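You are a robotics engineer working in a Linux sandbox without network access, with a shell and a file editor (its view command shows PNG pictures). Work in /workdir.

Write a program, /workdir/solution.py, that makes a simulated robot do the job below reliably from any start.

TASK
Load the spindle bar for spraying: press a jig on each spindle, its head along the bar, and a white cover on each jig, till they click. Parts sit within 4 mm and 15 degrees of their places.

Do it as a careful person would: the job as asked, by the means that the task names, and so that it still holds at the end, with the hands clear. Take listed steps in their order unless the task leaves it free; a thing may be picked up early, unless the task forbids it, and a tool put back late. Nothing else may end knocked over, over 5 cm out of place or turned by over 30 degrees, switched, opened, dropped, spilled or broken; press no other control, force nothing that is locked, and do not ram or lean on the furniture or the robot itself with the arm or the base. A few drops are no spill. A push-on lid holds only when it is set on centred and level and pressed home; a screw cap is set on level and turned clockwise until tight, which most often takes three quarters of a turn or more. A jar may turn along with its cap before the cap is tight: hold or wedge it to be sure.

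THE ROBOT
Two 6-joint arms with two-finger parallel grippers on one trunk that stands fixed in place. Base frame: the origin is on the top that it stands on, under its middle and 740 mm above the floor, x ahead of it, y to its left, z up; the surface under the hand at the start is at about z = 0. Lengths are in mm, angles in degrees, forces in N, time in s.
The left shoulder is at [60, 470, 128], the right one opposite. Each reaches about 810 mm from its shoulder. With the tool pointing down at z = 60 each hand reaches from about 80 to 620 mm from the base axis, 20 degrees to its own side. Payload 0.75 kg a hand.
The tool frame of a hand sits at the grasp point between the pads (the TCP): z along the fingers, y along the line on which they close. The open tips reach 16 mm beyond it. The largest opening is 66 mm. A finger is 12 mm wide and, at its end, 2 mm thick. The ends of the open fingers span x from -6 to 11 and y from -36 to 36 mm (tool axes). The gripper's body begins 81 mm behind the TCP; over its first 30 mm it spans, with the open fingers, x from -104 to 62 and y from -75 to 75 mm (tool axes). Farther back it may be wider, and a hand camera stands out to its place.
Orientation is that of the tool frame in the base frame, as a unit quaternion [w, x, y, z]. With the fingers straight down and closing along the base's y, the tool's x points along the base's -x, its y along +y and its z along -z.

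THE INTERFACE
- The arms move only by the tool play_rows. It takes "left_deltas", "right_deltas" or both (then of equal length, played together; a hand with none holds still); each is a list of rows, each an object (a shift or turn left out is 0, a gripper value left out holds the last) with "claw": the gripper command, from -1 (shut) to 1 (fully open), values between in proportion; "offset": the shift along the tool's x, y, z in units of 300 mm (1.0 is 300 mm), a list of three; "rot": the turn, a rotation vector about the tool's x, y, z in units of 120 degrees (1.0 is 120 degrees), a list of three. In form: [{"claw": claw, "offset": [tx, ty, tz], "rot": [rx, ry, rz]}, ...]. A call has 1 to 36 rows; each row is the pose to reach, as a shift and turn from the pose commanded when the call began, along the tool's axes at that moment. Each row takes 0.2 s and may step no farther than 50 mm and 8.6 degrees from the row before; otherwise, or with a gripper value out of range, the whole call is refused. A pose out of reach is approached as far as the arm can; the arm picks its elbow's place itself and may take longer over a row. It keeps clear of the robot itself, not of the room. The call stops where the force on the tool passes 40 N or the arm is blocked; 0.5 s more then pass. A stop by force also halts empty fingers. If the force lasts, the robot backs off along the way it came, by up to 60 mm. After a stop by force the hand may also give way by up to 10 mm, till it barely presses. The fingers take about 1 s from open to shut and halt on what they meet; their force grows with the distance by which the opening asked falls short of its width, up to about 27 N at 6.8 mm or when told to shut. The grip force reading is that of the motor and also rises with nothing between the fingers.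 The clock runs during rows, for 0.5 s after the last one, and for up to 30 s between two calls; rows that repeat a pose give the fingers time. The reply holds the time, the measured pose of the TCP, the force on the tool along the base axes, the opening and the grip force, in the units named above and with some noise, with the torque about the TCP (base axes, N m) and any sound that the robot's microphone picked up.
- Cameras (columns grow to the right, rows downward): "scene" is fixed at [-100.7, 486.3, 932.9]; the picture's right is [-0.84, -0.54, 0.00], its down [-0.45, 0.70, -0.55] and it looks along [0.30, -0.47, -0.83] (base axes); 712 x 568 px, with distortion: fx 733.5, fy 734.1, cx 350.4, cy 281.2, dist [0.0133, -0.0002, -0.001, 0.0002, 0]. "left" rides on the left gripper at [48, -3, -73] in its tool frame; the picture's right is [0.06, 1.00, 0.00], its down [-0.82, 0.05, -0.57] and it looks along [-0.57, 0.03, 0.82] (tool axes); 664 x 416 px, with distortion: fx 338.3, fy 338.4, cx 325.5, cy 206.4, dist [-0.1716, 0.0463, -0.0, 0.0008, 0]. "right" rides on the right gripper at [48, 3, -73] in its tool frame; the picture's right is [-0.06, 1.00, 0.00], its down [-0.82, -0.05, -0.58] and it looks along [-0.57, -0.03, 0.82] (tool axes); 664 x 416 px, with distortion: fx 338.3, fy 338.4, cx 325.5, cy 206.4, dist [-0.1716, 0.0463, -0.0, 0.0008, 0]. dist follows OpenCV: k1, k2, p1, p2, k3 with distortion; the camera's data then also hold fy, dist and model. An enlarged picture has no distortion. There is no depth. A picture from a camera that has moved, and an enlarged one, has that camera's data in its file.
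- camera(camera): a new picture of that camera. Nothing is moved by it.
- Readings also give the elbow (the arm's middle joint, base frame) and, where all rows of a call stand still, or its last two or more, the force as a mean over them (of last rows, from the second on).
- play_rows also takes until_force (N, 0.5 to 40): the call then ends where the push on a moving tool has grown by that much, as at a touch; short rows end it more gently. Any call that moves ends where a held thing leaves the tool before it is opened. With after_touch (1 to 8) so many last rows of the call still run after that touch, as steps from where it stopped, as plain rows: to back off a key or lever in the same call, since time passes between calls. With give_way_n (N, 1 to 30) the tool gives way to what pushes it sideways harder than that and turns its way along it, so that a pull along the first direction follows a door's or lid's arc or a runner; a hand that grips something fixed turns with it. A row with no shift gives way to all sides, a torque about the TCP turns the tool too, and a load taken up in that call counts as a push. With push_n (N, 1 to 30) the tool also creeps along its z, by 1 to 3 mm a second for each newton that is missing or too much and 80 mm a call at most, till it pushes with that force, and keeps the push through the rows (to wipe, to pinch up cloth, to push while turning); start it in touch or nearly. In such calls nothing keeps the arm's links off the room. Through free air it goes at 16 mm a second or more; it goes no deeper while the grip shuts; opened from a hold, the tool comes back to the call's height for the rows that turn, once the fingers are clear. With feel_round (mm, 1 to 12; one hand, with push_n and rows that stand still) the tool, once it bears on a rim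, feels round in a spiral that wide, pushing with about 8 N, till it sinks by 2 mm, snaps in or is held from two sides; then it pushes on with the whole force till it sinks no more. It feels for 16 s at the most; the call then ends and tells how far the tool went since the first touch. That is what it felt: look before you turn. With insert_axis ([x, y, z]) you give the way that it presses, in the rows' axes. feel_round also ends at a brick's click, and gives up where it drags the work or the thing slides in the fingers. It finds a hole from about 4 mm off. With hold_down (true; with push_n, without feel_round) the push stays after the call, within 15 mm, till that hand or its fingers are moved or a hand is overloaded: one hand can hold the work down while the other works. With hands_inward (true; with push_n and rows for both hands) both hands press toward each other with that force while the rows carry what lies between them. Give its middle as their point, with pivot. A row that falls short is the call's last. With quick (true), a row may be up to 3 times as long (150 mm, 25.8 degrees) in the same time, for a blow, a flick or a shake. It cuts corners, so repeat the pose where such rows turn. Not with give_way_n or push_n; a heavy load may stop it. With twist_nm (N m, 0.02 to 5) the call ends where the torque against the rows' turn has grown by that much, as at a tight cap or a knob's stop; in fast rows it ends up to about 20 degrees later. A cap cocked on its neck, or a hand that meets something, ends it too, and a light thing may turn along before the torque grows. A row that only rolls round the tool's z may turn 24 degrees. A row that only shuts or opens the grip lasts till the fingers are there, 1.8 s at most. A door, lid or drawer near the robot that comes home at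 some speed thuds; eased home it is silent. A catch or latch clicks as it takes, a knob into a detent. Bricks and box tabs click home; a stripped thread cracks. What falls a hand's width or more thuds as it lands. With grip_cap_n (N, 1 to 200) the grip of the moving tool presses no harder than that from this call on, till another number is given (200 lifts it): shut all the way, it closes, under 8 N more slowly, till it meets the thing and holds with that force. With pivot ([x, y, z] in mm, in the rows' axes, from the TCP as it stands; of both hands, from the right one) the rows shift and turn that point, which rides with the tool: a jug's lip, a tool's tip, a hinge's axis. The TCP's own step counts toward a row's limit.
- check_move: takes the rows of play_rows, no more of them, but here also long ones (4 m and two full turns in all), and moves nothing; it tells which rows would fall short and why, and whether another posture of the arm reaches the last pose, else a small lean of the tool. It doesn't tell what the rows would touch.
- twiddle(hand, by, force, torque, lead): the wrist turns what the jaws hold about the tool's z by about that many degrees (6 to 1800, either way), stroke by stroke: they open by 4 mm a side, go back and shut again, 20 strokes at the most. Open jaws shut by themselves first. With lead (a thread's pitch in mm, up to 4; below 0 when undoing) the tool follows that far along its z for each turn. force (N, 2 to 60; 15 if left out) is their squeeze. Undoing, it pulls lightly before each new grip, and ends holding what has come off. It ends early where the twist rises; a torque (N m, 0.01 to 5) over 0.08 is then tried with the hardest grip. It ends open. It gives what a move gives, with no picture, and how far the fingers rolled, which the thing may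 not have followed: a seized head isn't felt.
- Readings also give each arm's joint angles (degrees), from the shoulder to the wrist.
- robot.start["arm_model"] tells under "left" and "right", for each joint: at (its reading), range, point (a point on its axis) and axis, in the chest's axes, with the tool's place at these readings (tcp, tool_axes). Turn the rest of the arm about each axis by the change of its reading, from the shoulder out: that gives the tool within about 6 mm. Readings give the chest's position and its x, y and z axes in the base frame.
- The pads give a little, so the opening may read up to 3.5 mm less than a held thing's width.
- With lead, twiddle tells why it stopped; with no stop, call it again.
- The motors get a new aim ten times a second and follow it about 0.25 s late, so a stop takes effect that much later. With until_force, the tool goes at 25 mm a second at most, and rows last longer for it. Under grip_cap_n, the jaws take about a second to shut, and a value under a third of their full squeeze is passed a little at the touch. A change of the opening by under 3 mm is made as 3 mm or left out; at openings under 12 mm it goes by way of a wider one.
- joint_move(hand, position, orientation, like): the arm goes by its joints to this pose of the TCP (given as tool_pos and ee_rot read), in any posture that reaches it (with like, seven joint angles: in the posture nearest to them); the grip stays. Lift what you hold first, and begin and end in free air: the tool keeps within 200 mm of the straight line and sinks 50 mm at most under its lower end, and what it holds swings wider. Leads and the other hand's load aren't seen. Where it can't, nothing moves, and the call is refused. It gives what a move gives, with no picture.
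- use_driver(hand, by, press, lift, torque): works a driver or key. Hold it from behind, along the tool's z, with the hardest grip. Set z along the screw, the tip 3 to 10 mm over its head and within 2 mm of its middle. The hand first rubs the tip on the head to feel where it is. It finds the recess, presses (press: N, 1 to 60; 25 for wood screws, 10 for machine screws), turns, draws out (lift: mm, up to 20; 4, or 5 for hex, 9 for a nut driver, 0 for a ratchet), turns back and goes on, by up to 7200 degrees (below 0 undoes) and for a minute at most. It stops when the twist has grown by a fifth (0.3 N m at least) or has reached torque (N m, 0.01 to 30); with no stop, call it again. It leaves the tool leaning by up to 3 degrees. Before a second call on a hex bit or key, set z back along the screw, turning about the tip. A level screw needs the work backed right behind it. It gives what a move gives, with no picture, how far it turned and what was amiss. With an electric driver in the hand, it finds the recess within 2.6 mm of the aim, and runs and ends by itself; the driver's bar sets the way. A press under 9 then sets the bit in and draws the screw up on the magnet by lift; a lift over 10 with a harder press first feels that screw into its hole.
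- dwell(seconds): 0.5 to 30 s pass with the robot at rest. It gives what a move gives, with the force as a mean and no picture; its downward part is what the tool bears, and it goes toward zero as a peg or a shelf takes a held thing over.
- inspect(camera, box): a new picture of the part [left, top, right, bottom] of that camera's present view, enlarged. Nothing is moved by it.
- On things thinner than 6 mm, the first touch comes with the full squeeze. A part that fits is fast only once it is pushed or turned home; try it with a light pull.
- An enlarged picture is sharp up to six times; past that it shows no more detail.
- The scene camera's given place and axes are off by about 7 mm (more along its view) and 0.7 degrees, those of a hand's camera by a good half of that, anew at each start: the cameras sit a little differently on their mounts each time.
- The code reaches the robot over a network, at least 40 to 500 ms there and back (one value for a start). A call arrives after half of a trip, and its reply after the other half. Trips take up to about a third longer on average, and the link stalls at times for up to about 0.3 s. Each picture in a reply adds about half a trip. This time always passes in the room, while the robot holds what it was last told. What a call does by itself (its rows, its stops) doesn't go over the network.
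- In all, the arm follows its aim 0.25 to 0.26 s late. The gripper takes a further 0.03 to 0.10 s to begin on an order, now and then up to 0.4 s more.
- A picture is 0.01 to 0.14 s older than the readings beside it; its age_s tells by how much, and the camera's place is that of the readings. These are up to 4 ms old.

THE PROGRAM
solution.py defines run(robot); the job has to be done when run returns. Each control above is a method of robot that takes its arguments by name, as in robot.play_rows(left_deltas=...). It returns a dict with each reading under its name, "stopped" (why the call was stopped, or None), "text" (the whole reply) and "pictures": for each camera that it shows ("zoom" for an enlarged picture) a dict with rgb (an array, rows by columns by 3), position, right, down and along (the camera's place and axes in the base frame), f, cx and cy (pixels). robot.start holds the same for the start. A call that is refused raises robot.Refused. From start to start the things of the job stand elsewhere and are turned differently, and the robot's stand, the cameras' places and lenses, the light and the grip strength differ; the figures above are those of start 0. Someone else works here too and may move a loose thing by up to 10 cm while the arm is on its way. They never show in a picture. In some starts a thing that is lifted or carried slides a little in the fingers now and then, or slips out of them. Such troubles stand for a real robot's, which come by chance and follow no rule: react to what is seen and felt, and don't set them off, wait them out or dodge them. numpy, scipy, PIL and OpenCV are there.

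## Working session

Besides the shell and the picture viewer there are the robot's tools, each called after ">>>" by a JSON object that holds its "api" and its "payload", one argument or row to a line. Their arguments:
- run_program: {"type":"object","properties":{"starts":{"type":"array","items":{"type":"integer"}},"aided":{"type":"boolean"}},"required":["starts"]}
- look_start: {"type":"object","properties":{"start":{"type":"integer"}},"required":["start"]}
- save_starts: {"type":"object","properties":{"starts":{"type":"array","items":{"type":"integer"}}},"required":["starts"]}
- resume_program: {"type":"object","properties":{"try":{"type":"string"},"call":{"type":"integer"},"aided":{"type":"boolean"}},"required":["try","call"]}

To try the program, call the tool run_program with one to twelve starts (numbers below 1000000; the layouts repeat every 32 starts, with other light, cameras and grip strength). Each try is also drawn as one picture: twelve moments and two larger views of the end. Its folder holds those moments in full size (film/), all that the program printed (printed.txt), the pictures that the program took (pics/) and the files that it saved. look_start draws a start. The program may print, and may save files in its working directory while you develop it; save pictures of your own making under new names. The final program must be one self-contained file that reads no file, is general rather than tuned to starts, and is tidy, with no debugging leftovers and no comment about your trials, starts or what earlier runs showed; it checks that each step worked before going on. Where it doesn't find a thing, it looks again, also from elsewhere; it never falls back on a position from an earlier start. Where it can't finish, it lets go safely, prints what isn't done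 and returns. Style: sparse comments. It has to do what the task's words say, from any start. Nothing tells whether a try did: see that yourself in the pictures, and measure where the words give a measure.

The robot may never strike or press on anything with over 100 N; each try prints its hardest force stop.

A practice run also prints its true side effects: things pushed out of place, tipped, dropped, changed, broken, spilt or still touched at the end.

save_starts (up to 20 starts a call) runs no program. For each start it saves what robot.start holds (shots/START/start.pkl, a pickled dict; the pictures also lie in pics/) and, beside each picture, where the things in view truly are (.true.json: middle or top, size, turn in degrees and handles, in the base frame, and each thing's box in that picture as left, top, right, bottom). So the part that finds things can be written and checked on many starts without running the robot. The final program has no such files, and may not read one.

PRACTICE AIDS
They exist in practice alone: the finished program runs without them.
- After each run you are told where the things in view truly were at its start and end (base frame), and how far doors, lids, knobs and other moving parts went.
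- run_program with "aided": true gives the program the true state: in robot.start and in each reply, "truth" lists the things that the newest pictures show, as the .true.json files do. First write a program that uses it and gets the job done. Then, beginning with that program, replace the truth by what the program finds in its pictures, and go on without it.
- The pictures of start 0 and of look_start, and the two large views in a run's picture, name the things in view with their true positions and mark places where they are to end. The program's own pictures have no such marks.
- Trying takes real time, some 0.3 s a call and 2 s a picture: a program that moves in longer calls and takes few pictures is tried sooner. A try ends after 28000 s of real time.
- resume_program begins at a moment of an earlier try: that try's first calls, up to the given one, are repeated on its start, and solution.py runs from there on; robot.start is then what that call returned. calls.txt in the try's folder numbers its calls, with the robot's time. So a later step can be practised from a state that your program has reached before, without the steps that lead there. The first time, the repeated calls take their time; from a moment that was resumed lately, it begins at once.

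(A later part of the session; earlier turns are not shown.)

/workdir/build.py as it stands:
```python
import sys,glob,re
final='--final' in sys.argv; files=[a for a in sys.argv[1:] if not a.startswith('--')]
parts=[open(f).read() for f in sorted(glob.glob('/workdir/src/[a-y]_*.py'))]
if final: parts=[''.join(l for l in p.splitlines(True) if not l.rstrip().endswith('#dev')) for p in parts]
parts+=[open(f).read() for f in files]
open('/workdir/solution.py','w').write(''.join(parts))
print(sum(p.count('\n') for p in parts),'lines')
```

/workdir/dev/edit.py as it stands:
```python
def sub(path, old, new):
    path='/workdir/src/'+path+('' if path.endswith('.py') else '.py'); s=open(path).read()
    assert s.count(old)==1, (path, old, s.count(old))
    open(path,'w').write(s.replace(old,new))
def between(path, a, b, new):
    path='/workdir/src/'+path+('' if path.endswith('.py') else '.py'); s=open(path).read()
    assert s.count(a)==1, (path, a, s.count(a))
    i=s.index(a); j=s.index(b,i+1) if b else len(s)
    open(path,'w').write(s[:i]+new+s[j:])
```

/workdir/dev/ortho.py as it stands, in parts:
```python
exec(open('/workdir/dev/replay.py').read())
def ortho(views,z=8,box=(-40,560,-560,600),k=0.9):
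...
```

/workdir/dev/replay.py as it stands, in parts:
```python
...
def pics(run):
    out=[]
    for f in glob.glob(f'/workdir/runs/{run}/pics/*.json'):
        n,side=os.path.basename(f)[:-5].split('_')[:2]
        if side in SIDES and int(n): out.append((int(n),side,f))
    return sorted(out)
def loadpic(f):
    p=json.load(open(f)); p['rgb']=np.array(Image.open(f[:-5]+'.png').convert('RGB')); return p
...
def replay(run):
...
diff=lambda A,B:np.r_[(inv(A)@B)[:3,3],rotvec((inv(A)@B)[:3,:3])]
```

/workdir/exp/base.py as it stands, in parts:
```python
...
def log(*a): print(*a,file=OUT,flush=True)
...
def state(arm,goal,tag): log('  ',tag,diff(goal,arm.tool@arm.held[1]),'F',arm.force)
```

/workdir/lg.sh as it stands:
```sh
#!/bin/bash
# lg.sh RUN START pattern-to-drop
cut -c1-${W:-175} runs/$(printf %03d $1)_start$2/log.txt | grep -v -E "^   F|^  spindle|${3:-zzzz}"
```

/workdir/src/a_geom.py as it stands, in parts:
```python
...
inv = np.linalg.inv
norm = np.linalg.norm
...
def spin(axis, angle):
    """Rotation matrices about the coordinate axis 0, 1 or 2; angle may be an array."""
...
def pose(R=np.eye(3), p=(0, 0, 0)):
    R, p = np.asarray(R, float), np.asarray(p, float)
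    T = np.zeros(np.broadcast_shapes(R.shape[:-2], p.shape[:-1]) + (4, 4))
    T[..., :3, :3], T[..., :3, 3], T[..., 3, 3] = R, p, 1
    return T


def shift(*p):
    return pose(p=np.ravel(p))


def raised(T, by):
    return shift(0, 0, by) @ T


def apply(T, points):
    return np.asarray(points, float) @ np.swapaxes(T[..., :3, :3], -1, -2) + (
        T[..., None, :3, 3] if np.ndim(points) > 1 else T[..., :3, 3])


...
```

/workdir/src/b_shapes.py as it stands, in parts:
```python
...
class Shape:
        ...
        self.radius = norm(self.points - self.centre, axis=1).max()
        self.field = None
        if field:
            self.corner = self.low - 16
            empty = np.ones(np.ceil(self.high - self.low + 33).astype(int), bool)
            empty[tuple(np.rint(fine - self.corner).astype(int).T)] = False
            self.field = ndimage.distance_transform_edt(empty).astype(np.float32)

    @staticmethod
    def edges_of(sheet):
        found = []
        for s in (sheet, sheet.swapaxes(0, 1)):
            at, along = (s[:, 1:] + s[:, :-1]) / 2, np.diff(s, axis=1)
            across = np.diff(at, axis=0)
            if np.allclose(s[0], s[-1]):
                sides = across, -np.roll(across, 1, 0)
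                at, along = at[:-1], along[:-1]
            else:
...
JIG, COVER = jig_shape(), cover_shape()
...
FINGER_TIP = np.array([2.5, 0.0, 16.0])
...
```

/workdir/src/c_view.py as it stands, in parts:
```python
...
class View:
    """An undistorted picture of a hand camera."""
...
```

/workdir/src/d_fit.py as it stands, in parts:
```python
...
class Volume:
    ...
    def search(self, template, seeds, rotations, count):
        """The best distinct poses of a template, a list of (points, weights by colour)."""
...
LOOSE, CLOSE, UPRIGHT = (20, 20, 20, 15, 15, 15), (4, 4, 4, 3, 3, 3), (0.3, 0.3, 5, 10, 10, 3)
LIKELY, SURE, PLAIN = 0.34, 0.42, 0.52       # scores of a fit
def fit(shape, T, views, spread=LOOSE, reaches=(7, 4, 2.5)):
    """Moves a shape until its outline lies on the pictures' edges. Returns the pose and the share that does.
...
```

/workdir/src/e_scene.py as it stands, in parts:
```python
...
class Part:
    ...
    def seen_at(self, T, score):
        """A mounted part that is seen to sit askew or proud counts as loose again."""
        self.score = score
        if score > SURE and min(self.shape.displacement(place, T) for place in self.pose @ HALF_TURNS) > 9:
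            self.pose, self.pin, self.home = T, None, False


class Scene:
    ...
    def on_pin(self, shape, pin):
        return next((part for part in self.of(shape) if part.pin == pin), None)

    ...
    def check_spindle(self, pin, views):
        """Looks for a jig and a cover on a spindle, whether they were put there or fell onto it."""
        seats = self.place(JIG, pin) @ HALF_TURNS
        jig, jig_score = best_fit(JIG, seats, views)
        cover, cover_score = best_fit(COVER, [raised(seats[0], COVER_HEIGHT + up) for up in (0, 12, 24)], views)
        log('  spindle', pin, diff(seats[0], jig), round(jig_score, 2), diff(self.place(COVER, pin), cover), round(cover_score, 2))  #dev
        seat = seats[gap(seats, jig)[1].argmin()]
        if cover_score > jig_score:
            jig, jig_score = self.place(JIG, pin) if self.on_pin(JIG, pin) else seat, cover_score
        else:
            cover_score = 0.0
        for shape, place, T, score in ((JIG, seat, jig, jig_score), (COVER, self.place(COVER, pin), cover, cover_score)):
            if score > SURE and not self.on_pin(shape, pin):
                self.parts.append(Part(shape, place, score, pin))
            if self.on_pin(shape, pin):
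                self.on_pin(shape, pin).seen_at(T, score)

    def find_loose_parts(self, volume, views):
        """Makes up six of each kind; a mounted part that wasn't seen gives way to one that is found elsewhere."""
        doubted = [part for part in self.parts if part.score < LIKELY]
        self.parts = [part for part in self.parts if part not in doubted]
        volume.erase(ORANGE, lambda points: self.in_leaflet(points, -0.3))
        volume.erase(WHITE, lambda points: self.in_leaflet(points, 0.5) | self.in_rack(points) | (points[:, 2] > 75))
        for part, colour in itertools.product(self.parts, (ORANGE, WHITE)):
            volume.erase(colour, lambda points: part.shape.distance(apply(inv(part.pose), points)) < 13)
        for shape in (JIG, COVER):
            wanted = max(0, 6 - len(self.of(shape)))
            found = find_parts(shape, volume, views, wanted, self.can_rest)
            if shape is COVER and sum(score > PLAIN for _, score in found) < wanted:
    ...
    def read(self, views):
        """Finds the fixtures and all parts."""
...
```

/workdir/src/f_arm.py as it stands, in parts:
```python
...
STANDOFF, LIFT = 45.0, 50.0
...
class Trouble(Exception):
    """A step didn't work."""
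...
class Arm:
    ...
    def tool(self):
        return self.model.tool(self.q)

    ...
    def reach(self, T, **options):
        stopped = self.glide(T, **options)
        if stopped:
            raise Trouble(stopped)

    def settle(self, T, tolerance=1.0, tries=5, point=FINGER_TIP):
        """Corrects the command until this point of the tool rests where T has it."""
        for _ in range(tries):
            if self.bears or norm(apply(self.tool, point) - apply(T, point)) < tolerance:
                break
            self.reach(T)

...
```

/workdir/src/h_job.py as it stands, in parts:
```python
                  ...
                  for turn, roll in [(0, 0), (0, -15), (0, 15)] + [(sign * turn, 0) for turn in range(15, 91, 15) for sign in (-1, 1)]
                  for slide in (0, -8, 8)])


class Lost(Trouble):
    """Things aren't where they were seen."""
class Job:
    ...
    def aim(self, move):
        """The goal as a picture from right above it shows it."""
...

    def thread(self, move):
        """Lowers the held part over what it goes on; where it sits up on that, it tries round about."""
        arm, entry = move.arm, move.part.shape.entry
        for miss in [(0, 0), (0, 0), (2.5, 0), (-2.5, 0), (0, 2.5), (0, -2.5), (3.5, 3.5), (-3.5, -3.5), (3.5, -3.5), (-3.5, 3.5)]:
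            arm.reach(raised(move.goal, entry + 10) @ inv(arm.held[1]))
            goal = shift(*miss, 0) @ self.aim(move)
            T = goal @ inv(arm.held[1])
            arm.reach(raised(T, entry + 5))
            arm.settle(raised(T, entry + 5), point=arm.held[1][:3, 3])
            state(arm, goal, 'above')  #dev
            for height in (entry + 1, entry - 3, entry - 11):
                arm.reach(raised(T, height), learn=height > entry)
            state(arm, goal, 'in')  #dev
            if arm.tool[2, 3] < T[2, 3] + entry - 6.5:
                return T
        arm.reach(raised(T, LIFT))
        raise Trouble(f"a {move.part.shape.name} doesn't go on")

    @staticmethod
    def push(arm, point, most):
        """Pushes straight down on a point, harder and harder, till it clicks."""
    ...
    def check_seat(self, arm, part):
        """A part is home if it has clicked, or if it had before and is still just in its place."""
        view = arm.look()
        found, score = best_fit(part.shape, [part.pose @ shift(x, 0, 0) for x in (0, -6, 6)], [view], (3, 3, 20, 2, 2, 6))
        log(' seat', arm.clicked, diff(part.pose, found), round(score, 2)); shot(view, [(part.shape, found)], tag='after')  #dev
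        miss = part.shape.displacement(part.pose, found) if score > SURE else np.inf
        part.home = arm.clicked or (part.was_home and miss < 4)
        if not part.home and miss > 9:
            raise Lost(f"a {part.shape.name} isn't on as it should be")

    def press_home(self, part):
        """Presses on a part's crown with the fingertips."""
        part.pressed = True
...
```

```bash
cd /workdir && python - <<'E'
import re,glob
for f in sorted(glob.glob('runs/0[12][0-9]_start*/log.txt')):
    if int(f[5:8])<18: continue
    L=open(f).read().split('\n')
    for k,l in enumerate(L):
        if 'seat False' in l and 'pushed' in L[k-1]:
            j=k-2
            while '   in [' not in L[j]: j-=1
            Fs=[re.search(r'F (\d+) \[([^\]]*)\] (\S+)',x) for x in L[j:k] if x.startswith('   F')]
            print(f[5:-8],L[j].strip()[:60],'|',L[k-1].strip()[:45],'|',' '.join(f"{m.group(2).split()[2]}/{m.group(3)}" for m in Fs),'|',l[:60])
import numpy as np
dev={'jig':[],'cover':[]}; clickF={'jig':[],'cover':[]}
for f in sorted(glob.glob('runs/0[12][0-9]_start*/log.txt')):
    if int(f[5:8])<18: continue
    L=open(f).read().split('\n'); kind=None
    for k,l in enumerate(L):
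        m=re.search(r'MOVE \w+ (\w+)',l)
        if m: kind=m.group(1)
        m=re.search(r'   in \[([^\]]*)\]',l)
        if m: last=np.array(m.group(1).split(),float); Fs=[]
        m=re.search(r'^   F (\d+) \[([^\]]*)\]',l)
        if m: Fs.append((int(m.group(1)),float(m.group(2).split()[2])))
        if 'seat True' in l and 'pushed' in L[k-1]: dev[kind].append(np.hypot(*last[:2])); clickF[kind].append((Fs[-1][0] if Fs else 0,max([x[1] for x in Fs],default=0)))
for k in dev: print(k,np.sort(dev[k])[-8:].round(1),np.percentile(clickF[k],[0,10,50,90,100],axis=0).T)
E
```

```text
019_start22 in [ 0.3  2.  24.4  2.1 -1.3 -0.4] F [-3.2  2.   8.2] | pushed [ 0.3  1.  11.6  7.  -4.1 -2.7] F [-4. | 24.6/-2.1 26.5/-3.5 30.8/-4.8 |  seat False [ 0.4  1.   1.   0.4  0.4 -4. ] 0.71
024_start22 in [ 0.7 -0.1 18.4 -0.1 -0.  -0.1] F [0.4 0.  2.2] | pushed [-0.1 -0.4 15.2 -0.5  1.1  0.5] F [-1. | 24.3/-0.7 26.3/-0.8 30.7/-0.8 |  seat False [-1.1 -0.4  0.7  1.8 -1.2 -0.6] 0.84
024_start5 in [ 0.6  0.4 15.3  0.2 -0.  -0.1] F [ 0.7 -0.2  2.4] | pushed [ 0.8  1.2 -7.2  0.3  0.3  0.4] F [2.6 | 6.1/-0.8 9.9/-1.6 11./-2.7 13.7/-5.2 16.5/-5.3 23.2/-5.4 23.4/-5.4 26.7/-5.4 |  seat False [ 2.   0.2 -1.6  0.6  0.1  0.2] 0.79
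025_start20 in [ 0.6 -1.2 18.3 -0.1  0.3  0.2] F [6.4 7.2 5.2] | pushed [ 2.7  0.8 14.6 -0.3  1.  -2. ] F [ 0. | 29.1/-0.7 28.5/-1.0 30.4/-1.4 |  seat False [ 0.3 -0.1  7.   0.1  1.4 -3. ] 0.74
025_start20 in [ 0.6  2.3 21.1 -0.1  0.3 -0.8] F [ 2.2 -0.2  9. ] | pushed [-1.   2.7 16.8 -0.4  1.4 -1.5] F [ 0. | 19.5/0.0 20.5/0.0 26.1/-0.2 27.1/-0.4 32.6/-0.6 |  seat False [-0.1  0.4  1.6  0.8 -1.  -3.8] 0.77
025_start20 in [-2.4  1.5 21.1 -0.5  0.4 -0.3] F [ 7.  -7.7  5.4] | pushed [-7.2 -1.7 20.9 -1.2  2.2  0.2] F [ 3. | 20.8/-0.1 23./-0.2 31./-0.5 |  seat False [-6.9 -0.4 -3.6  0.   0.5  0.3] 0.73
026_start20 in [-0.2  0.8 17.2 -0.1 -0.  -0.1] F [1.2 0.2 2.6] | pushed [ 6.   0.5 -1.3 -0.3 -0.6 -0.3] F [-3. | -1.2/-0.5 0.6/-0.5 5.4/-2.5 6.1/-2.6 13.4/-3.6 13.8/-3.5 20.3/-3.5 21./-3.5 |  seat False [ 6.5  1.3  1.   0.1 -0.4  0.1] 0.89
026_start25 in [ 2.2 -4.4 22.7 -0.3 -0.1  0.3] F [ 0.6 -0.2  0.2] | pushed [ 1.3 -7.6 -1.3 -0.1  0.2 -0.1] F [ 0. | 6.4/-2.0 9.9/-5.1 13.5/-5.1 16.4/-5.1 20.9/-5.1 25.6/-5.1 28.5/-5.3 29.6/-6.1 |  seat False [ 1.9 -1.6  0.5 -2.3 -0.7  3.9] 0.44
026_start25 in [ 1.1  0.6 21.2  0.1 -0.4  0.1] F [0.7 0.  5.1] | pushed [ 4.2  1.4 13.8 -1.4 -1.8  2.8] F [-0. | 20.4/-0.1 22.6/-0.3 26.3/-0.4 28.1/-0.9 30.2/-1.1 |  seat False [-7.2  0.9 13.5 -0.3 -0.1  0.4] 0.51
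jig [1.7 1.8 2.  2.1 2.1 2.2 2.6 4.2] [[12.   16.   20.   20.   24.  ]
 [14.5  19.56 22.4  25.32 27.1 ]]
cover [2.  2.1 2.1 2.2 2.6 2.7 3.3 5.6] [[ 0.   0.   4.   8.  20. ]
 [-5.9  0.   5.1 11.2 16.3]]
```

```bash
cd /workdir && cat > /tmp/t4.py <<'E'
exec(open('/workdir/dev/replay.py').read())
import re
run=sys.argv[1]
sc,S,mk=replay(run)
P=[p for p in pics(run) if all(p not in s for s in S)]
models={v.model.side:v.model for v in mk(S[0][:1]+S[0][-1:])}
# walk the log: every examine takes n pictures, every 'in hand' and 'seat' one
k=0; grasp=None
for l in open(f'runs/{run}/log.txt'):
    m=re.search(r'MOVE (\w+) (\w+) .*tip\[([^\]]*)\] a\[([^\]]*)\] x\[([^\]]*)\]',l)
    if m:
        kind=m.group(2); tip,a,x=(np.array(m.group(i).split(),float) for i in (3,4,5)); G=JIG.grasps.poses
        g=G[np.argmin(norm(apply(G,FINGER_TIP)-tip,axis=1)/3+norm(G[:,:3,2]-a,axis=1)*5+norm(G[:,:3,0]-x,axis=1)*5)]; n=0
    m=re.search(r' examine (\d)',l)
    if m: k+=int(m.group(1))
    if ' seat ' in l:
        k+=1
        if kind=='jig': print('   ',l.strip()[:70])
    m=re.search(r' in hand .* ([\d.]+)$',l)
    if m:
        if kind=='jig' and n<3:
            v=View(loadpic(P[k][2]),models[P[k][1]],float(m.group(1)))
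            out=[]
            for yaw in (0,-10,10,-20,20):
                T,s=fit(JIG,v.tool@inv(g)@pose(spin(2,yaw)),[v],CLOSE); T,s=fit(JIG,T,[v],CLOSE)
                out.append(f"{diff(v.tool@inv(g),T)[5]:6.1f}:{s:.2f}")
            T,s=fit(JIG,v.tool@inv(g),[v],(4,4,15,3,3,3))
            print(P[k][0],tip,' '.join(out),f"| {diff(v.tool@inv(g),T)[5]:6.1f}:{s:.2f}")
        k+=1; n+=1
    if 'SURVEY' in l and k>0: break
E
OMP_NUM_THREADS=2 python /tmp/t4.py 026_start25; OMP_NUM_THREADS=2 python /tmp/t4.py 026_start18
```

```text
97 [ 2. -6. 23.]   -0.3:0.74   -7.9:0.64    7.3:0.83  -17.8:0.47   18.5:0.73 |   -1.8:0.71
101 [ 2. -6. 23.]   -0.1:0.80   -8.1:0.72    7.7:0.73  -17.3:0.58   18.7:0.68 |   -0.2:0.83
103 [ 2. -6. 23.]   -0.6:0.80   -7.9:0.72    7.3:0.72  -17.5:0.54   18.9:0.63 |   -2.8:0.82
    seat True [-0.7 -0.3 -0.8 -0.4  0.2 11.7] 0.82
135 [ 0. -2. 25.]   -0.3:0.77   -5.0:0.74    6.0:0.76  -16.8:0.65   17.1:0.66 |   -1.0:0.71
139 [ 0. -2. 25.]    0.1:0.90   -2.2:0.88    3.0:0.86  -16.8:0.71   15.5:0.75 |    0.3:0.84
141 [ 0. -2. 25.]    0.2:0.89   -2.1:0.84    2.8:0.87  -16.6:0.72   17.4:0.76 |    0.5:0.87
    seat True [-0.7 -0.3 -0.7 -0.7  0.1 -0.5] 0.82
188 [ 0. -2. 25.]    0.1:0.81   -2.9:0.78    4.5:0.77  -16.3:0.63   17.8:0.67 |   -0.2:0.80
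192 [ 0. -2. 25.]   -0.4:0.76   -1.9:0.88    2.3:0.89  -16.6:0.69   16.6:0.75 |   -0.3:0.77
194 [ 0. -2. 25.]    0.1:0.88   -1.9:0.86    4.2:0.85  -17.2:0.68   17.8:0.75 |   -0.4:0.84
    seat False [ 1.9 -1.6  0.5 -2.3 -0.7  3.9] 0.44
    seat False [ 4.1 -2.7 -6.8 -3.5  1.2 -0.3] 0.33
107 [ 0. -2. 25.]    0.0:0.90   -7.2:0.90    9.3:0.90  -18.1:0.67   20.3:0.61 |   -1.4:0.90
111 [ 0. -2. 25.]   -0.0:0.89   -7.1:0.85    9.4:0.90  -17.2:0.71   20.3:0.58 |   -1.3:0.90
113 [ 0. -2. 25.]   -0.4:0.88   -7.1:0.89    9.1:0.90  -18.3:0.68   20.2:0.52 |   -2.6:0.92
    seat True [ 0.7  0.  -1.1 -0.3 -0.1 -0.8] 0.74
145 [-2.  6. 23.]   -1.1:0.84   -1.4:0.84   11.5:0.61  -16.1:0.72   18.4:0.58 |   -1.0:0.82
148 [-2.  6. 23.]   -0.3:0.87   -0.7:0.83    0.7:0.82  -22.7:0.61   15.6:0.60 |    0.1:0.86
150 [-2.  6. 23.]   -0.3:0.86   -0.7:0.84    0.9:0.85  -22.7:0.58   16.5:0.53 |   -0.3:0.87
    seat True [-0.3 -2.3  1.  -1.7 -0.2  3.6] 0.83
```

```bash
cd /workdir && python - <<'E'
import sys; sys.path.insert(0,'/workdir/dev')
from edit import *
sub('h_job','''                  for slide in (0, -8, 8)])
''','''                  for slide in (0, -8, 8)])
# Offsets to try, along the bar and toward its front. A part that sits up is pushed to the back, so the front comes first.
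TRIES = np.array([(0, 0.7), (0, 2.5), (2.5, 1.5), (-2.5, 1.5), (0, -1), (0, 4.5), (4, 3.5), (-4, 3.5), (3, -1.5), (-3, -1.5)])
''')
between('h_job','    def thread(self','    @staticmethod\n    def push','''    def thread(self, move):
        """Lowers the held part over what it goes on; where it sits up on that or slides off it, it tries round about."""
        arm, entry, bar = move.arm, move.part.shape.entry, self.scene.bar
        for along, forth in TRIES:
            arm.reach(raised(move.goal, entry + 10) @ inv(arm.held[1]))
            goal = shift(bar[:3, :2] @ [along, -forth * np.sign(bar[0, 1])]) @ self.aim(move)
            T = goal @ inv(arm.held[1])
            arm.reach(raised(T, entry + 5))
            arm.settle(raised(T, entry + 5), point=arm.held[1][:3, 3])
            state(arm, goal, 'above')  #dev
            for height in (entry + 1, entry - 3, entry - 11):
                arm.reach(raised(T, height), learn=height > entry)
            state(arm, goal, 'in')  #dev
            x, y, z = (arm.tool @ arm.held[1] - goal)[:3, 3]
            if z < entry - 6.5 and (move.part.shape is COVER or np.hypot(x, y) < 3.2):
                return T
        arm.reach(raised(T, LIFT))
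        raise Trouble(f"a {move.part.shape.name} doesn't go on")

''')
sub('h_job','''        if not part.home and miss > 9:
            raise Lost(f"a {part.shape.name} isn't on as it should be")
''','''        if not part.home and miss > 9:
            raise Lost(f"a {part.shape.name} isn't on as it should be")
        if part.shape is JIG and score > PLAIN:
            self.scene.note_turn(part, found)
''')
sub('e_scene','''                self.on_pin(shape, pin).seen_at(T, score)
''','''                self.on_pin(shape, pin).seen_at(T, score)
        if jig_score > SURE and not cover_score and self.on_pin(JIG, pin):
            self.note_turn(self.on_pin(JIG, pin), jig)

    def note_turn(self, jig, T):
        """Keeps how a mounted jig is seen to be turned, for its cover; turned too far, it counts as loose again."""
        seen, kept = (np.degrees(np.arctan(np.divide(*(x @ self.bar[:3, :2])[::-1]))) for x in (T[:3, 0], jig.pose[:3, 0]))
        if abs(seen - kept) > 4:
            log('  TURN', jig.pin, round(kept, 1), round(seen, 1))  #dev
            jig.pose = jig.pose @ pose(spin(2, seen - kept))
        if abs(seen) > 12.5:
            jig.pin, jig.home = None, False
''')
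E
for s in 5 15 18 20; do ./lg.sh 26 $s | grep -B4 -A3 TROUBLE | cut -c1-330; echo; done
```

```text
   pushed [-1.9 -0.2 -2.3  0.  -0.  -0.2] F [-1.   0.3  1.5]
 seat True [-1.4 -1.  -0.7 -0.2  1.5 -0.2] 0.87
[89]MOVE right cover [ 89.7 -70.7  12.1] (array([120.,  80.]), array([-1.,  0.,  0.])) 14.2 tip[ 0  0 -1] a[ 0.5  0.8 -0.3] x[ 0.9 -0.5  0.2] 40.2 1031.3
 examine 2 [-7.2 -3.5 -8.7 -0.   4.4  0. ] [ 0.5  0.4  0.7 -0.1  0.5 -0.3] 0.0
[90][91]TROUBLE Lost a cover isn't where it was
SURVEY 26 j40.57 j00.66 j30.65 j50.58 j20.65 j10.66 c30.65 c10.66 c20.65 c00.66 c[199, -40, 12]0.88 c[104, -151, 12]0.81
MOVE right cover [198.6 -40.1  12.1] (array([120.,  80.]), array([-1.,  0.,  0.])) 10.5 tip[-10   9   1] a[ 0.3  1.  -0. ] x[ 1.  -0.3  0. ] 40.8 1150.4
 examine 2 [-0.3  0.6  0.1  0.1 -0.1  0.1] [ 0.1 -0.8 -0.4 -1.9  0.   0.2] 0.96

   pushed [ 0.6 -0.8 -0.7 -0.   0.   0.2] F [-1.1  2.8  0.6]
 seat True [ 0.5 -1.5 -0.2 -0.8  0.  -0.9] 0.91
[49]MOVE left cover [120.1  39.9  36.1] 4 2.0 tip[ 3  0 -4] a[ 0.5  0.  -0.9] x[0.9 0.  0.5] 36.2 641.8
 examine 2 [-0.9 -7.3 -1.8 80.8  0.4 -0.3] [ 0.1  0.3  1.5 -4.1 -1.5 -3. ] 0.5
[50][51]TROUBLE Lost a cover isn't where it was
SURVEY 26 j10.69 j50.65 j20.69 j00.69 j30.70 j40.63 c[161, -165, 12]0.86 c[388, -228, 12]0.86 c[269, 29, 12]0.85 c[389, -330, 12]0.83 c[129, 41, 36]0.68 c[158, -43, 36]0.67
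MOVE right cover [158.2 -42.9  36.1] 0 2.7 tip[ 5  0 -3] a[ 0.7  0.  -0.7] x[0.7 0.  0.7] 36.2 765.7
 examine 2 [ 2.   1.1 -0.3  2.9 -0.   0.2] [-0.4  0.1  1.   1.5  0.8 -0. ] 0.7

   pushed [-1.1 -0.1 -1.  -0.2  0.3 -0.6] F [ 0.3 -0.1  0. ]
 seat True [-0.3 -2.3  1.  -1.7 -0.2  3.6] 0.83
[14]MOVE left jig [376.6 302.9   9. ] 3 1.0 tip[ 0 -2 25] a[ 0.  -0.8 -0.6] x[ 0.   0.6 -0.8] 24.0 282.8
 examine 2 [-20.2   7.9   5.3  -0.   15.1   0.7] [-0. -0. -0. -0.  0.  1.] 0.0
[15][16]TROUBLE Lost a jig isn't where it was
SURVEY 26 j40.70 j00.72 j[123, 61, 9]0.72 j[179, 204, 9]0.72 j[365, 365, 9]0.72 j[107, 250, 9]0.67 c[381, -41, 12]0.90 c[224, 37, 12]0.89 c[389, -300, 12]0.89 c[117, -51, 12]0
MOVE left jig [179.  204.3   9. ] 3 1.2 tip[ 0 -2 25] a[ 0.  -0.9 -0.5] x[ 0.   0.5 -0.9] 24.0 355.3
 examine 2 [ 0.5 -0.  -0.4 -0.2 -0.3 -0. ] [-0.  -0.6 -0.1 -0.8  0.2  0.3] 0.8

[52]   short 10.3 1.0 [ 0.   0.   1.4 -0.2 -0.3 -0.4] ['clock: 753.1']
 in hand [-0.2  0.1  0.1  0.9  0.7 -3.5] 0.83 0.83 10.8
[53] in hand [ 0.1  0.2  0.   0.1 -0.3 -3. ] 0.86 0.86 10.8
[54] target [-0.2 -0.2  0.1] 0.62
TROUBLE NoWay out of reach
  leave [0.  0.4 0.9] 0.7
 REPLAN (array([ 95. , 163.3]), array([0. , 1. , 0.1])) 7.9
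 in hand [ 0.1  0.4  0.   0.2 -0.2 -1.7] 0.85 0.85 10.8
```

```bash
cd /workdir && python build.py exp/base.py && python -c "import ast;ast.parse(open('solution.py').read())"
```

```text
1999 lines
```

>>> {"api": "run_program", "payload": {
  "starts": [25,77,68,66,92,78]
}}

```text
start 25: the program ran to its end; ended at 1673 s after 876 calls; force stops 0; side effects: none; picture: runs/027_start25/film.png
truly, at the start (base frame, mm): clean jig middle [182.0, 171.0, 8.0], turned -131.0 degrees; clean jig middle [441.0, 423.0, 8.0], turned -8.0 degrees; clean jig middle [196.0, 47.0, 8.0], turned -82.0 degrees; clean jig middle [424.0, 406.0, 19.0], turned -8.0 degrees; clean jig middle [230.0, 25.0, 8.0], turned 112.0 degrees; clean jig middle [181.0, 324.0, 8.0], turned 82.0 degrees; bare cover middle [376.0, -166.0, 12.0], turned -92.0 degrees; bare cover middle [100.0, -12.0, 12.0], turned -102.0 degrees; bare cover middle [332.0, -308.0, 12.0], turned 17.0 degrees; bare cover middle [285.0, -160.0, 20.0], turned -90.0 degrees; bare cover middle [323.0, 71.0, 17.0], turned -142.0 degrees; bare cover middle [64.0, -92.0, 12.0], turned 17.0 degrees; supply blister tray middle [285.0, -120.0, 8.0], turned -90.0 degrees; leaflet middle [584.0, 52.0, 133.0], turned -85.0 degrees
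truly, at the end (base frame, mm): clean jig middle [435.0, 185.0, 86.0], turned 89.0 degrees; clean jig middle [435.0, -175.0, 86.0], turned 91.0 degrees; clean jig middle [435.0, 275.0, 86.0], turned 90.0 degrees; clean jig middle [435.0, -85.0, 86.0], turned 90.0 degrees; clean jig middle [435.0, 5.0, 86.0], turned 90.0 degrees; clean jig middle [435.0, 95.0, 86.0], turned 90.0 degrees; bare cover middle [435.0, 95.0, 124.0], turned 89.0 degrees; bare cover middle [435.0, 5.0, 124.0], turned 90.0 degrees; bare cover middle [435.0, -85.0, 124.0], turned -90.0 degrees; bare cover middle [435.0, -175.0, 124.0], turned 90.0 degrees; bare cover middle [435.0, 185.0, 124.0], turned 90.0 degrees; bare cover middle [435.0, 275.0, 124.0], turned 89.0 degrees
Trouble: a cover isn't where it was
All six jigs and covers are home.

start 77: the program ran to its end; ended at 1340 s after 798 calls; force stops 0; side effects: none; picture: runs/027_start77/film.png
truly, at the start (base frame, mm): clean jig middle [450.0, 378.0, 8.0], turned 155.0 degrees; clean jig middle [243.0, 222.0, 8.0], turned -6.0 degrees; clean jig middle [385.0, 310.0, 8.0], turned -40.0 degrees; clean jig middle [112.0, 182.0, 8.0], turned -65.0 degrees; clean jig middle [401.0, 155.0, 33.0], turned 171.0 degrees; clean jig middle [139.0, -138.0, 8.0], turned 87.0 degrees; bare cover middle [382.0, 124.0, 12.0], turned 88.0 degrees; bare cover middle [164.0, -248.0, 12.0], turned 131.0 degrees; bare cover middle [296.0, 28.0, 12.0], turned 97.0 degrees; bare cover middle [141.0, 72.0, 12.0], turned 124.0 degrees; bare cover middle [438.0, -266.0, 12.0], turned -37.0 degrees; bare cover middle [256.0, -159.0, 20.0], turned -89.0 degrees; supply blister tray middle [298.0, -119.0, 8.0], turned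 -89.0 degrees
truly, at the end (base frame, mm): clean jig middle [435.0, 185.0, 86.0], turned 90.0 degrees; clean jig middle [435.0, -85.0, 86.0], turned 89.0 degrees; clean jig middle [435.0, 275.0, 86.0], turned 90.0 degrees; clean jig middle [435.0, 5.0, 86.0], turned 90.0 degrees; clean jig middle [435.0, 95.0, 86.0], turned -90.0 degrees; clean jig middle [435.0, -175.0, 86.0], turned 91.0 degrees; bare cover middle [435.0, -85.0, 124.0], turned 90.0 degrees; bare cover middle [435.0, 95.0, 124.0], turned 90.0 degrees; bare cover middle [435.0, 185.0, 124.0], turned -90.0 degrees; bare cover middle [435.0, 5.0, 124.0], turned 90.0 degrees; bare cover middle [435.0, 275.0, 124.0], turned 90.0 degrees; bare cover middle [435.0, -175.0, 124.0], turned 90.0 degrees
Trouble: stopped in row 16 (left hand): the held thing left the tool; the commanded pose is now the measured one
All six jigs and covers are home.

start 68: the program ran to its end; ended at 994 s after 522 calls; force stops 1, the hardest at 43 N; side effects: none; picture: runs/027_start68/film.png
truly, at the start (base frame, mm): clean jig middle [409.0, 169.0, 47.0], turned -92.0 degrees; clean jig middle [106.0, 164.0, 9.0], turned 119.0 degrees; clean jig middle [113.0, 137.0, 11.0], turned -153.0 degrees; clean jig middle [205.0, 134.0, 19.0], turned 173.0 degrees; clean jig middle [144.0, -9.0, 8.0], turned 91.0 degrees; clean jig middle [443.0, 365.0, 8.0], turned -64.0 degrees; bare cover middle [319.0, 80.0, 12.0], turned -168.0 degrees; bare cover middle [360.0, -303.0, 12.0], turned -35.0 degrees; bare cover middle [112.0, -100.0, 12.0], turned 119.0 degrees; bare cover middle [291.0, -21.0, 12.0], turned -96.0 degrees; bare cover middle [155.0, -291.0, 12.0], turned -64.0 degrees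; supply blister tray middle [235.0, -170.0, 8.0], turned -90.0 degrees; leaflet middle [522.0, -35.0, 133.0], turned -92.0 degrees
truly, at the end (base frame, mm): clean jig middle [385.0, 135.0, 86.0], turned -92.0 degrees; clean jig middle [407.0, 219.0, 111.0], turned 146.0 degrees; clean jig middle [385.0, 225.0, 87.0], turned 139.0 degrees; clean jig middle [385.0, -45.0, 86.0], turned 86.0 degrees; clean jig middle [385.0, -135.0, 86.0], turned 91.0 degrees; clean jig middle [385.0, 45.0, 86.0], turned 88.0 degrees; bare cover middle [319.0, 80.0, 12.0], turned -168.0 degrees; bare cover middle [360.0, -303.0, 12.0], turned -35.0 degrees; bare cover middle [112.0, -100.0, 12.0], turned 119.0 degrees; bare cover middle [291.0, -21.0, 12.0], turned -96.0 degrees; bare cover middle [155.0, -291.0, 12.0], turned -64.0 degrees; scrap tray middle [350.0, 750.0, 15.0], turned -90.0 degrees
Trouble: stopped in row 15 (left hand): the force on the tool passed its limit at 43 N (the readings are from after the stop); the commanded pose is now the measured one
Not done: jig on spindle 1, cover on spindle 1, cover on spindle 2, cover on spindle 3, cover on spindle 4, cover on spindle 5, cover on spindle 6

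start 66: the program ran to its end; ended at 1450 s after 834 calls; force stops 0; side effects: none; picture: runs/027_start66/film.png
truly, at the start (base frame, mm): clean jig middle [434.0, 204.0, 30.0], turned -95.0 degrees; clean jig middle [441.0, 358.0, 50.0], turned -149.0 degrees; clean jig middle [376.0, 35.0, 8.0], turned -162.0 degrees; clean jig middle [189.0, 19.0, 8.0], turned -26.0 degrees; clean jig middle [142.0, 289.0, 8.0], turned 62.0 degrees; clean jig middle [375.0, 124.0, 15.0], turned 134.0 degrees; bare cover middle [162.0, 57.0, 12.0], turned -122.0 degrees; bare cover middle [177.0, -88.0, 12.0], turned -101.0 degrees; bare cover middle [285.0, 12.0, 12.0], turned 94.0 degrees; bare cover middle [335.0, -194.0, 20.0], turned -86.0 degrees; bare cover middle [219.0, -227.0, 12.0], turned 84.0 degrees; bare cover middle [293.0, -197.0, 20.0], turned -86.0 degrees; supply blister tray middle [332.0, -153.0, 8.0], turned -86.0 degrees; leaflet middle [588.0, 62.0, 133.0], turned -86.0 degrees
truly, at the end (base frame, mm): clean jig middle [435.0, 185.0, 86.0], turned -90.0 degrees; clean jig middle [435.0, -175.0, 86.0], turned 93.0 degrees; clean jig middle [435.0, 95.0, 86.0], turned 89.0 degrees; clean jig middle [435.0, -85.0, 86.0], turned 90.0 degrees; clean jig middle [435.0, 5.0, 86.0], turned 89.0 degrees; clean jig middle [435.0, 275.0, 86.0], turned 89.0 degrees; bare cover middle [435.0, 5.0, 124.0], turned 90.0 degrees; bare cover middle [435.0, 275.0, 124.0], turned 90.0 degrees; bare cover middle [435.0, 185.0, 124.0], turned 90.0 degrees; bare cover middle [435.0, -85.0, 124.0], turned 90.0 degrees; bare cover middle [435.0, 95.0, 124.0], turned 90.0 degrees; bare cover middle [435.0, -175.0, 124.0], turned -88.0 degrees
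Trouble: stopped in row 8 (left hand): the held thing left the tool; the commanded pose is now the measured one
All six jigs and covers are home.

start 92: the program ran to its end; ended at 1384 s after 856 calls; force stops 0; side effects: none; picture: runs/027_start92/film.png
truly, at the start (base frame, mm): clean jig middle [468.0, 173.0, 29.0], turned 147.0 degrees; clean jig middle [375.0, 257.0, 8.0], turned -27.0 degrees; clean jig middle [298.0, -30.0, 8.0], turned -177.0 degrees; clean jig middle [218.0, 4.0, 8.0], turned -6.0 degrees; clean jig middle [172.0, 48.0, 8.0], turned 150.0 degrees; clean jig middle [210.0, 340.0, 8.0], turned 125.0 degrees; bare cover middle [159.0, -200.0, 12.0], turned -47.0 degrees; bare cover middle [360.0, -24.0, 12.0], turned -26.0 degrees; bare cover middle [262.0, -353.0, 12.0], turned 4.0 degrees; bare cover middle [285.0, -211.0, 20.0], turned -90.0 degrees; bare cover middle [226.0, 186.0, 12.0], turned -77.0 degrees; bare cover middle [144.0, -91.0, 12.0], turned -22.0 degrees; supply blister tray middle [285.0, -170.0, 8.0], turned -90.0 degrees; leaflet middle [587.0, 108.0, 133.0], turned -89.0 degrees
truly, at the end (base frame, mm): clean jig middle [435.0, 135.0, 86.0], turned 89.0 degrees; clean jig middle [435.0, 45.0, 86.0], turned 90.0 degrees; clean jig middle [435.0, -135.0, 86.0], turned 91.0 degrees; clean jig middle [435.0, -225.0, 86.0], turned 90.0 degrees; clean jig middle [435.0, -45.0, 86.0], turned 89.0 degrees; clean jig middle [435.0, 225.0, 86.0], turned 90.0 degrees; bare cover middle [435.0, 225.0, 124.0], turned 90.0 degrees; bare cover middle [435.0, 45.0, 124.0], turned -91.0 degrees; bare cover middle [435.0, -135.0, 124.0], turned -90.0 degrees; bare cover middle [435.0, -225.0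, 124.0], turned 90.0 degrees; bare cover middle [435.0, -45.0, 124.0], turned 90.0 degrees; bare cover middle [435.0, 135.0, 124.0], turned 89.0 degrees; scrap tray middle [400.0, 750.0, 15.0], turned -90.0 degrees; supply blister tray middle [285.0, -170.0, 8.0], turned -90.0 degrees
Trouble: a jig isn't where it was
All six jigs and covers are home.

start 78: the program ran to its end; ended at 1771 s after 940 calls; force stops 0; side effects: none; picture: runs/027_start78/film.png
truly, at the start (base frame, mm): clean jig middle [320.0, 275.0, 8.0], turned -22.0 degrees; clean jig middle [228.0, 359.0, 10.0], turned -139.0 degrees; clean jig middle [78.0, 119.0, 8.0], turned -15.0 degrees; clean jig middle [254.0, 452.0, 10.0], turned -144.0 degrees; clean jig middle [264.0, 6.0, 8.0], turned 83.0 degrees; clean jig middle [245.0, 60.0, 55.0], turned 0.0 degrees; bare cover middle [159.0, 87.0, 12.0], turned -97.0 degrees; bare cover middle [329.0, 34.0, 12.0], turned 112.0 degrees; bare cover middle [95.0, -98.0, 12.0], turned -60.0 degrees; bare cover middle [78.0, -217.0, 12.0], turned 106.0 degrees; bare cover middle [168.0, -11.0, 12.0], turned 95.0 degrees; bare cover middle [396.0, -323.0, 12.0], turned -3.0 degrees; supply blister tray middle [235.0, -170.0, 8.0], turned -90.0 degrees; leaflet middle [559.0, 69.0, 133.0], turned -92.0 degrees
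truly, at the end (base frame, mm): clean jig middle [385.0, -45.0, 86.0], turned -90.0 degrees; clean jig middle [385.0, 135.0, 86.0], turned 90.0 degrees; clean jig middle [385.0, -225.0, 86.0], turned 89.0 degrees; clean jig middle [385.0, 225.0, 86.0], turned -89.0 degrees; clean jig middle [385.0, 45.0, 86.0], turned 91.0 degrees; clean jig middle [385.0, -135.0, 86.0], turned 89.0 degrees; bare cover middle [385.0, -135.0, 124.0], turned -90.0 degrees; bare cover middle [385.0, 135.0, 124.0], turned 90.0 degrees; bare cover middle [385.0, 225.0, 124.0], turned 90.0 degrees; bare cover middle [385.0, 45.0, 124.0], turned 90.0 degrees; bare cover middle [385.0, -225.0, 124.0], turned 90.0 degrees; bare cover middle [385.0, -45.0, 124.0], turned -90.0 degrees; scrap tray middle [350.0, 750.0, 15.0], turned -90.0 degrees
Trouble: stopped in row 6 (left hand): the held thing left the tool; the commanded pose is now the measured one
All six jigs and covers are home.
```

```bash
cd /workdir; ./lg.sh 27 68 | cut -c1-250 | grep -v -E "^   (above|down)" | tail -75
```

```text
SURVEY 26 j[442, 363, 9]0.56 j[144, -12, 9]0.55 j[205, 130, 19]0.54 j[409, 166, 47]0.54 j[107, 160, 9]0.45 j[112, 134, 9]0.41 c[113, -103, 12]0.80 c[361, -305, 12]0.80 c[291, 
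MOVE right jig [144.4 -12.4   9. ] 1 1.1 tip[ 0 -2 25] a[ 0.  -0.8 -0.6] x[ 0.   0.6 -0.8] 24.0 111.7
 examine 2 [ 0.4 -2.3  1.4 -0.2  0.3  0.1] [-0.  -0.4 -0.2 -1.4 -0.1 -0.2] 0.69
[0][1] grasp [ 0.1 -0.4 -0.6 -0.   0.  -0.1] [ 0.3  1.7 -2.9] opening 10.6 12 [ 0.4  1.  -2.4 -0.3 -0.2 -0.2] [ 1.5  4.1 -0.2]
 in hand [ 1.   0.7  0.9  0.7 -0.2 -0.2] 0.71 0.71 10.6
[2] in hand [ 0.1  0.4  0.4  1.1 -0.   0.1] 0.85 0.85 10.6
[3] in hand [ 0.   0.5  0.1  0.6 -0.  -0.1] 0.86 0.86 10.6
[4] target [ 0.   0.7 -0.2] 0.75
   in [-0.5 -0.5 20.8 -0.2 -0.1  0.1] F [0.  0.2 0.8]
   !! right ['heard: snap'] None 194.6
   pushed [ 0.1  0.  -1.8  0.1  0.   0.2] F [-0.1  0.1  0.8]
 seat True [ 0.1 -0.9 -1.3 -0.5 -0.3 -0.4] 0.77
[5]MOVE left jig [442.2 363.    9. ] 3 3.3 tip[ 0 -1 25] a[ 0.  -0.7 -0.7] x[ 0.   0.7 -0.7] 24.0 60.3
 examine 2 [-0.1  0.7 -0.6 -0.2  0.5  0.3] [ 0.1 -0.5 -0.1 -0.8 -0.1  0.8] 0.76
[6][7] grasp [ 0.7 -0.2  0.3  0.1  0.1 -0.1] [ 3.6 -2.2 -2.4] opening 10.6 12 [ 0.5 -0.3  0.1 -0.   0.1 -0.1] [ 3.7 -0.9  0.1]
 in hand [-0.2  0.3  1.6  1.4  0.4  1.6] 0.78 0.78 10.6
[8] in hand [ 0.3  1.2 -2.8  1.  -0.8  0.3] 0.74 0.74 10.6
[9] in hand [ 0.1 -1.5 -1.1  0.2  0.1  1. ] 0.74 0.74 10.6
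[10] target [ 0.5  0.4 -0. ] 0.94
   in [-0.6 -0.2 21.  -0.1 -0.  -0.1] F [ 0.2 -1.3  1.2]
   !! left ['heard: snap'] None 266.2
   pushed [ 0.4 -0.2  0.2 -0.2  0.1  0.2] F [ 1.2  0.7 -0.1]
 seat True [ 0.6 -1.1 -1.   0.1 -0.1 -1.8] 0.79
[11]MOVE left jig [205.4 130.4  19.3] 2 5.7 tip[ 0 -2 25] a[ 0.  -0.8 -0.6] x[ 0.   0.6 -0.8] 24.0 270.8
 examine 2 [ 1.  -0.3  0.3 -0.4 -0.4  3.2] [-0.  -0.5 -0.1 -0.8  0.1  0.3] 0.67
[12][13] grasp [ 0.2  0.3 -0.1 -0.  -0.1  0. ] [-1.3  3.4  2. ] opening 10.6 12 [ 0.8 -0.5  0.5  0.2  0.1 -0.3] [0.5 3.6 2.1]
 in hand [-0.6  0.4  0.7  1.2  0.6  1.5] 0.94 0.94 10.6
[14] in hand [ 0.  -0.5 -0.3  1.3  0.1  0.9] 0.83 0.83 10.6
[15] in hand [-0.   0.3  0.2  0.1 -0.   0.5] 0.8 0.8 10.6
[16] target [ 0. -0. -0.] 0.0
   in [ 0.5 -0.6 20.1  0.2 -0.1 -0.2] F [ 0.7 -0.5  2.5]
   !! left ['heard: snap'] None 326.1
   pushed [ 0.7 -0.5 -0.6 -0.2 -0.1 -0. ] F [ 0.2  1.3 -0.6]
 seat True [ 0.4 -1.4 -1.8 -0.2 -0.1 -2.5] 0.79
[17]MOVE left jig [408.8 166.4  47.4] (array([385. , 403.3]), array([ 0., -1.,  0.])) 8.6 tip[ 0  1 27] a[0.4 0.6 0.7] x[ 0.4  0.6 -0.7] 24.0 330.6
 examine 2 [-0.3 -0.8  0.2  0.3 -0.7  1.8] [ 0.6  0.7  0.8  0.3 -0.1 -0.5] 0.68
[18][19] grasp [ 0.3  0.1  0.7 -0.4 -0.2 -0. ] [ 1.7 -0.8  3. ] opening 11.0 12 [ 1.1 -0.7  1.7 -0.1  0.1  0.2] [ 1.3 -1.   4.1]
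  leave [-0.3 -0.3  0.9] 21.5
 in hand [ 0.4 -0.8 -0.5 -0.8  0.5  0.8] 0.77 0.77 11.0
[20] in hand [-0.1  0.1  0.3 -0.9 -0.   2. ] 0.78 0.78 10.9
[21] down [ 0.3 -0.1 -1.1 -0.3  0.2 -0. ] [ 0.6  0.4 -3. ] 2.2 4.2
MOVE left jig [360.  360.   10.5] 4 0.6 tip[ 0  6 23] a[ 0.   0.9 -0.5] x[-0.  -0.5 -0.9] 24.0 381.0
 examine 2 [ 0.4 -1.2 -2.  -0.2 -0.5 -0.2] [ 0.  -1.3  0.5 -1.6 -0.1 -0.3] 0.77
[22][23] grasp [ 0.4  0.1  0.4  0.1  0.2 -0.1] [-0.2 -1.4  2. ] opening 10.6 12 [-0.1  0.3  0.9 -0.1  0.1 -0. ] [ 1.2 -2.3  4.9]
 in hand [-0.5  1.7  0.8  1.6  0.2  0.8] 0.77 0.77 10.6
[24] in hand [-0.   0.4 -0.1  0.2  0.1  1. ] 0.78 0.78 10.6
[25] in hand [-0.   0.4  0.   0.2  0.   0.2] 0.81 0.81 10.6
[26] target [0. 0. 0.] 0.0
   in [-0.4  0.4 22.2  0.1 -0.  -0.1] F [ 0.7 -1.5  1.9]
   !! left ['heard: snap'] None 426.7
   pushed [-0.6  0.4  0.7 -0.1  0.2 -0.4] F [ 1.  -0.8 -1. ]
 seat True [-0.6 -0.3  0.2 -1.8  0.1 -1.7] 0.81
[27]MOVE left jig [112.5 134.    9. ] 5 17.1 tip[ 0 -2 25] a[ 0.  -0.9 -0.5] x[ 0.   0.5 -0.9] 24.0 431.2
 examine 2 [ 0.5  6.   0.4  3.2 -0.3 -0.3] [ 0.1 -1.  -0.1 -0.6  0.2  0.9] 0.76
[28][29] grasp [-0.2 -0.7 -0.6  0.1 -0.   0.1] [-0.3  3.2  1.7] opening 10.6 12 [ 3.8 -0.4 -0.4 -0.1  0.6  0.4] [-0.3  3.2  3.9]
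  leave [-1.   0.   0.3] 30.6
 in hand [ 0.1  1.3 -0.7 -0.1 -0.3 -0.8] 0.78 0.78 10.6
[30]   !! left [] stopped in row 15 (left hand): the force on the tool passed its limit at 43 N (the readings are from after the stop); the commanded pose is now the measured 
TROUBLE Trouble stopped in row 15 (left hand): the force on the tool passed its limit at 43 N (the readings are from after the stop); the commanded pose is now the measured on
 REPLAN 5 0.5
 in hand [ 0.7  1.9 -1.1  2.4 -2.   2.4] 0.89 0.89 10.8
[31] in hand [-0.1  0.4  0.   0.4  0.2  1.2] 0.88 0.88 10.8
[32] target [ 0. -0.  0.] 0.0
   in [ 0.7 -1.7 20.9 -0.1  0.1  0.1] F [ 1.3 -1.2  1.8]
   !! left ['heard: snap'] None 497.8
   pushed [ 1.2 -1.8  1.  -0.3 -0.8 -0.5] F [ 0.5 -0.1 -0.1]
 seat True [ 0.5 -1.4  0.1 -0.2 -0.3  0.6] 0.81
[33]   !! left ['heard: pop'] None 506.4
  TURN 2 -0.0 -4.0
SURVEY 26 j30.58 j10.55 j20.59 j40.53 j[384, 223, 88]0.51 j50.31 c[113, -103, 12]0.81 c[291, -24, 12]0.81 c[70, -224, 12]0.78 c[156, -293, 12]0.78 c[361, -305, 12]0.73 c[319, 
SURVEY 26 j30.53 j10.57 j20.55 j40.54 j[385, 223, 88]0.52 j50.30 c[156, -293, 12]0.80 c[361, -306, 12]0.77 c[291, -24, 12]0.77 c[113, -103, 12]0.77 c[319, 77, 12]0.73 c[69, -2
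SURVEY 25 j30.53 j10.56 j20.56 j40.49 j50.36 c[156, -294, 12]0.78 c[291, -24, 12]0.78 c[113, -103, 12]0.77 c[361, -305, 12]0.77 c[69, -224, 12]0.75 c[319, 77, 12]0.73
SURVEY 26 j30.54 j10.57 j20.58 j40.51 j[385, 222, 87]0.50 j50.29 c[156, -294, 12]0.79 c[361, -305, 12]0.78 c[112, -103, 12]0.78 c[291, -24, 12]0.77 c[69, -224, 12]0.75 c[319, 
```

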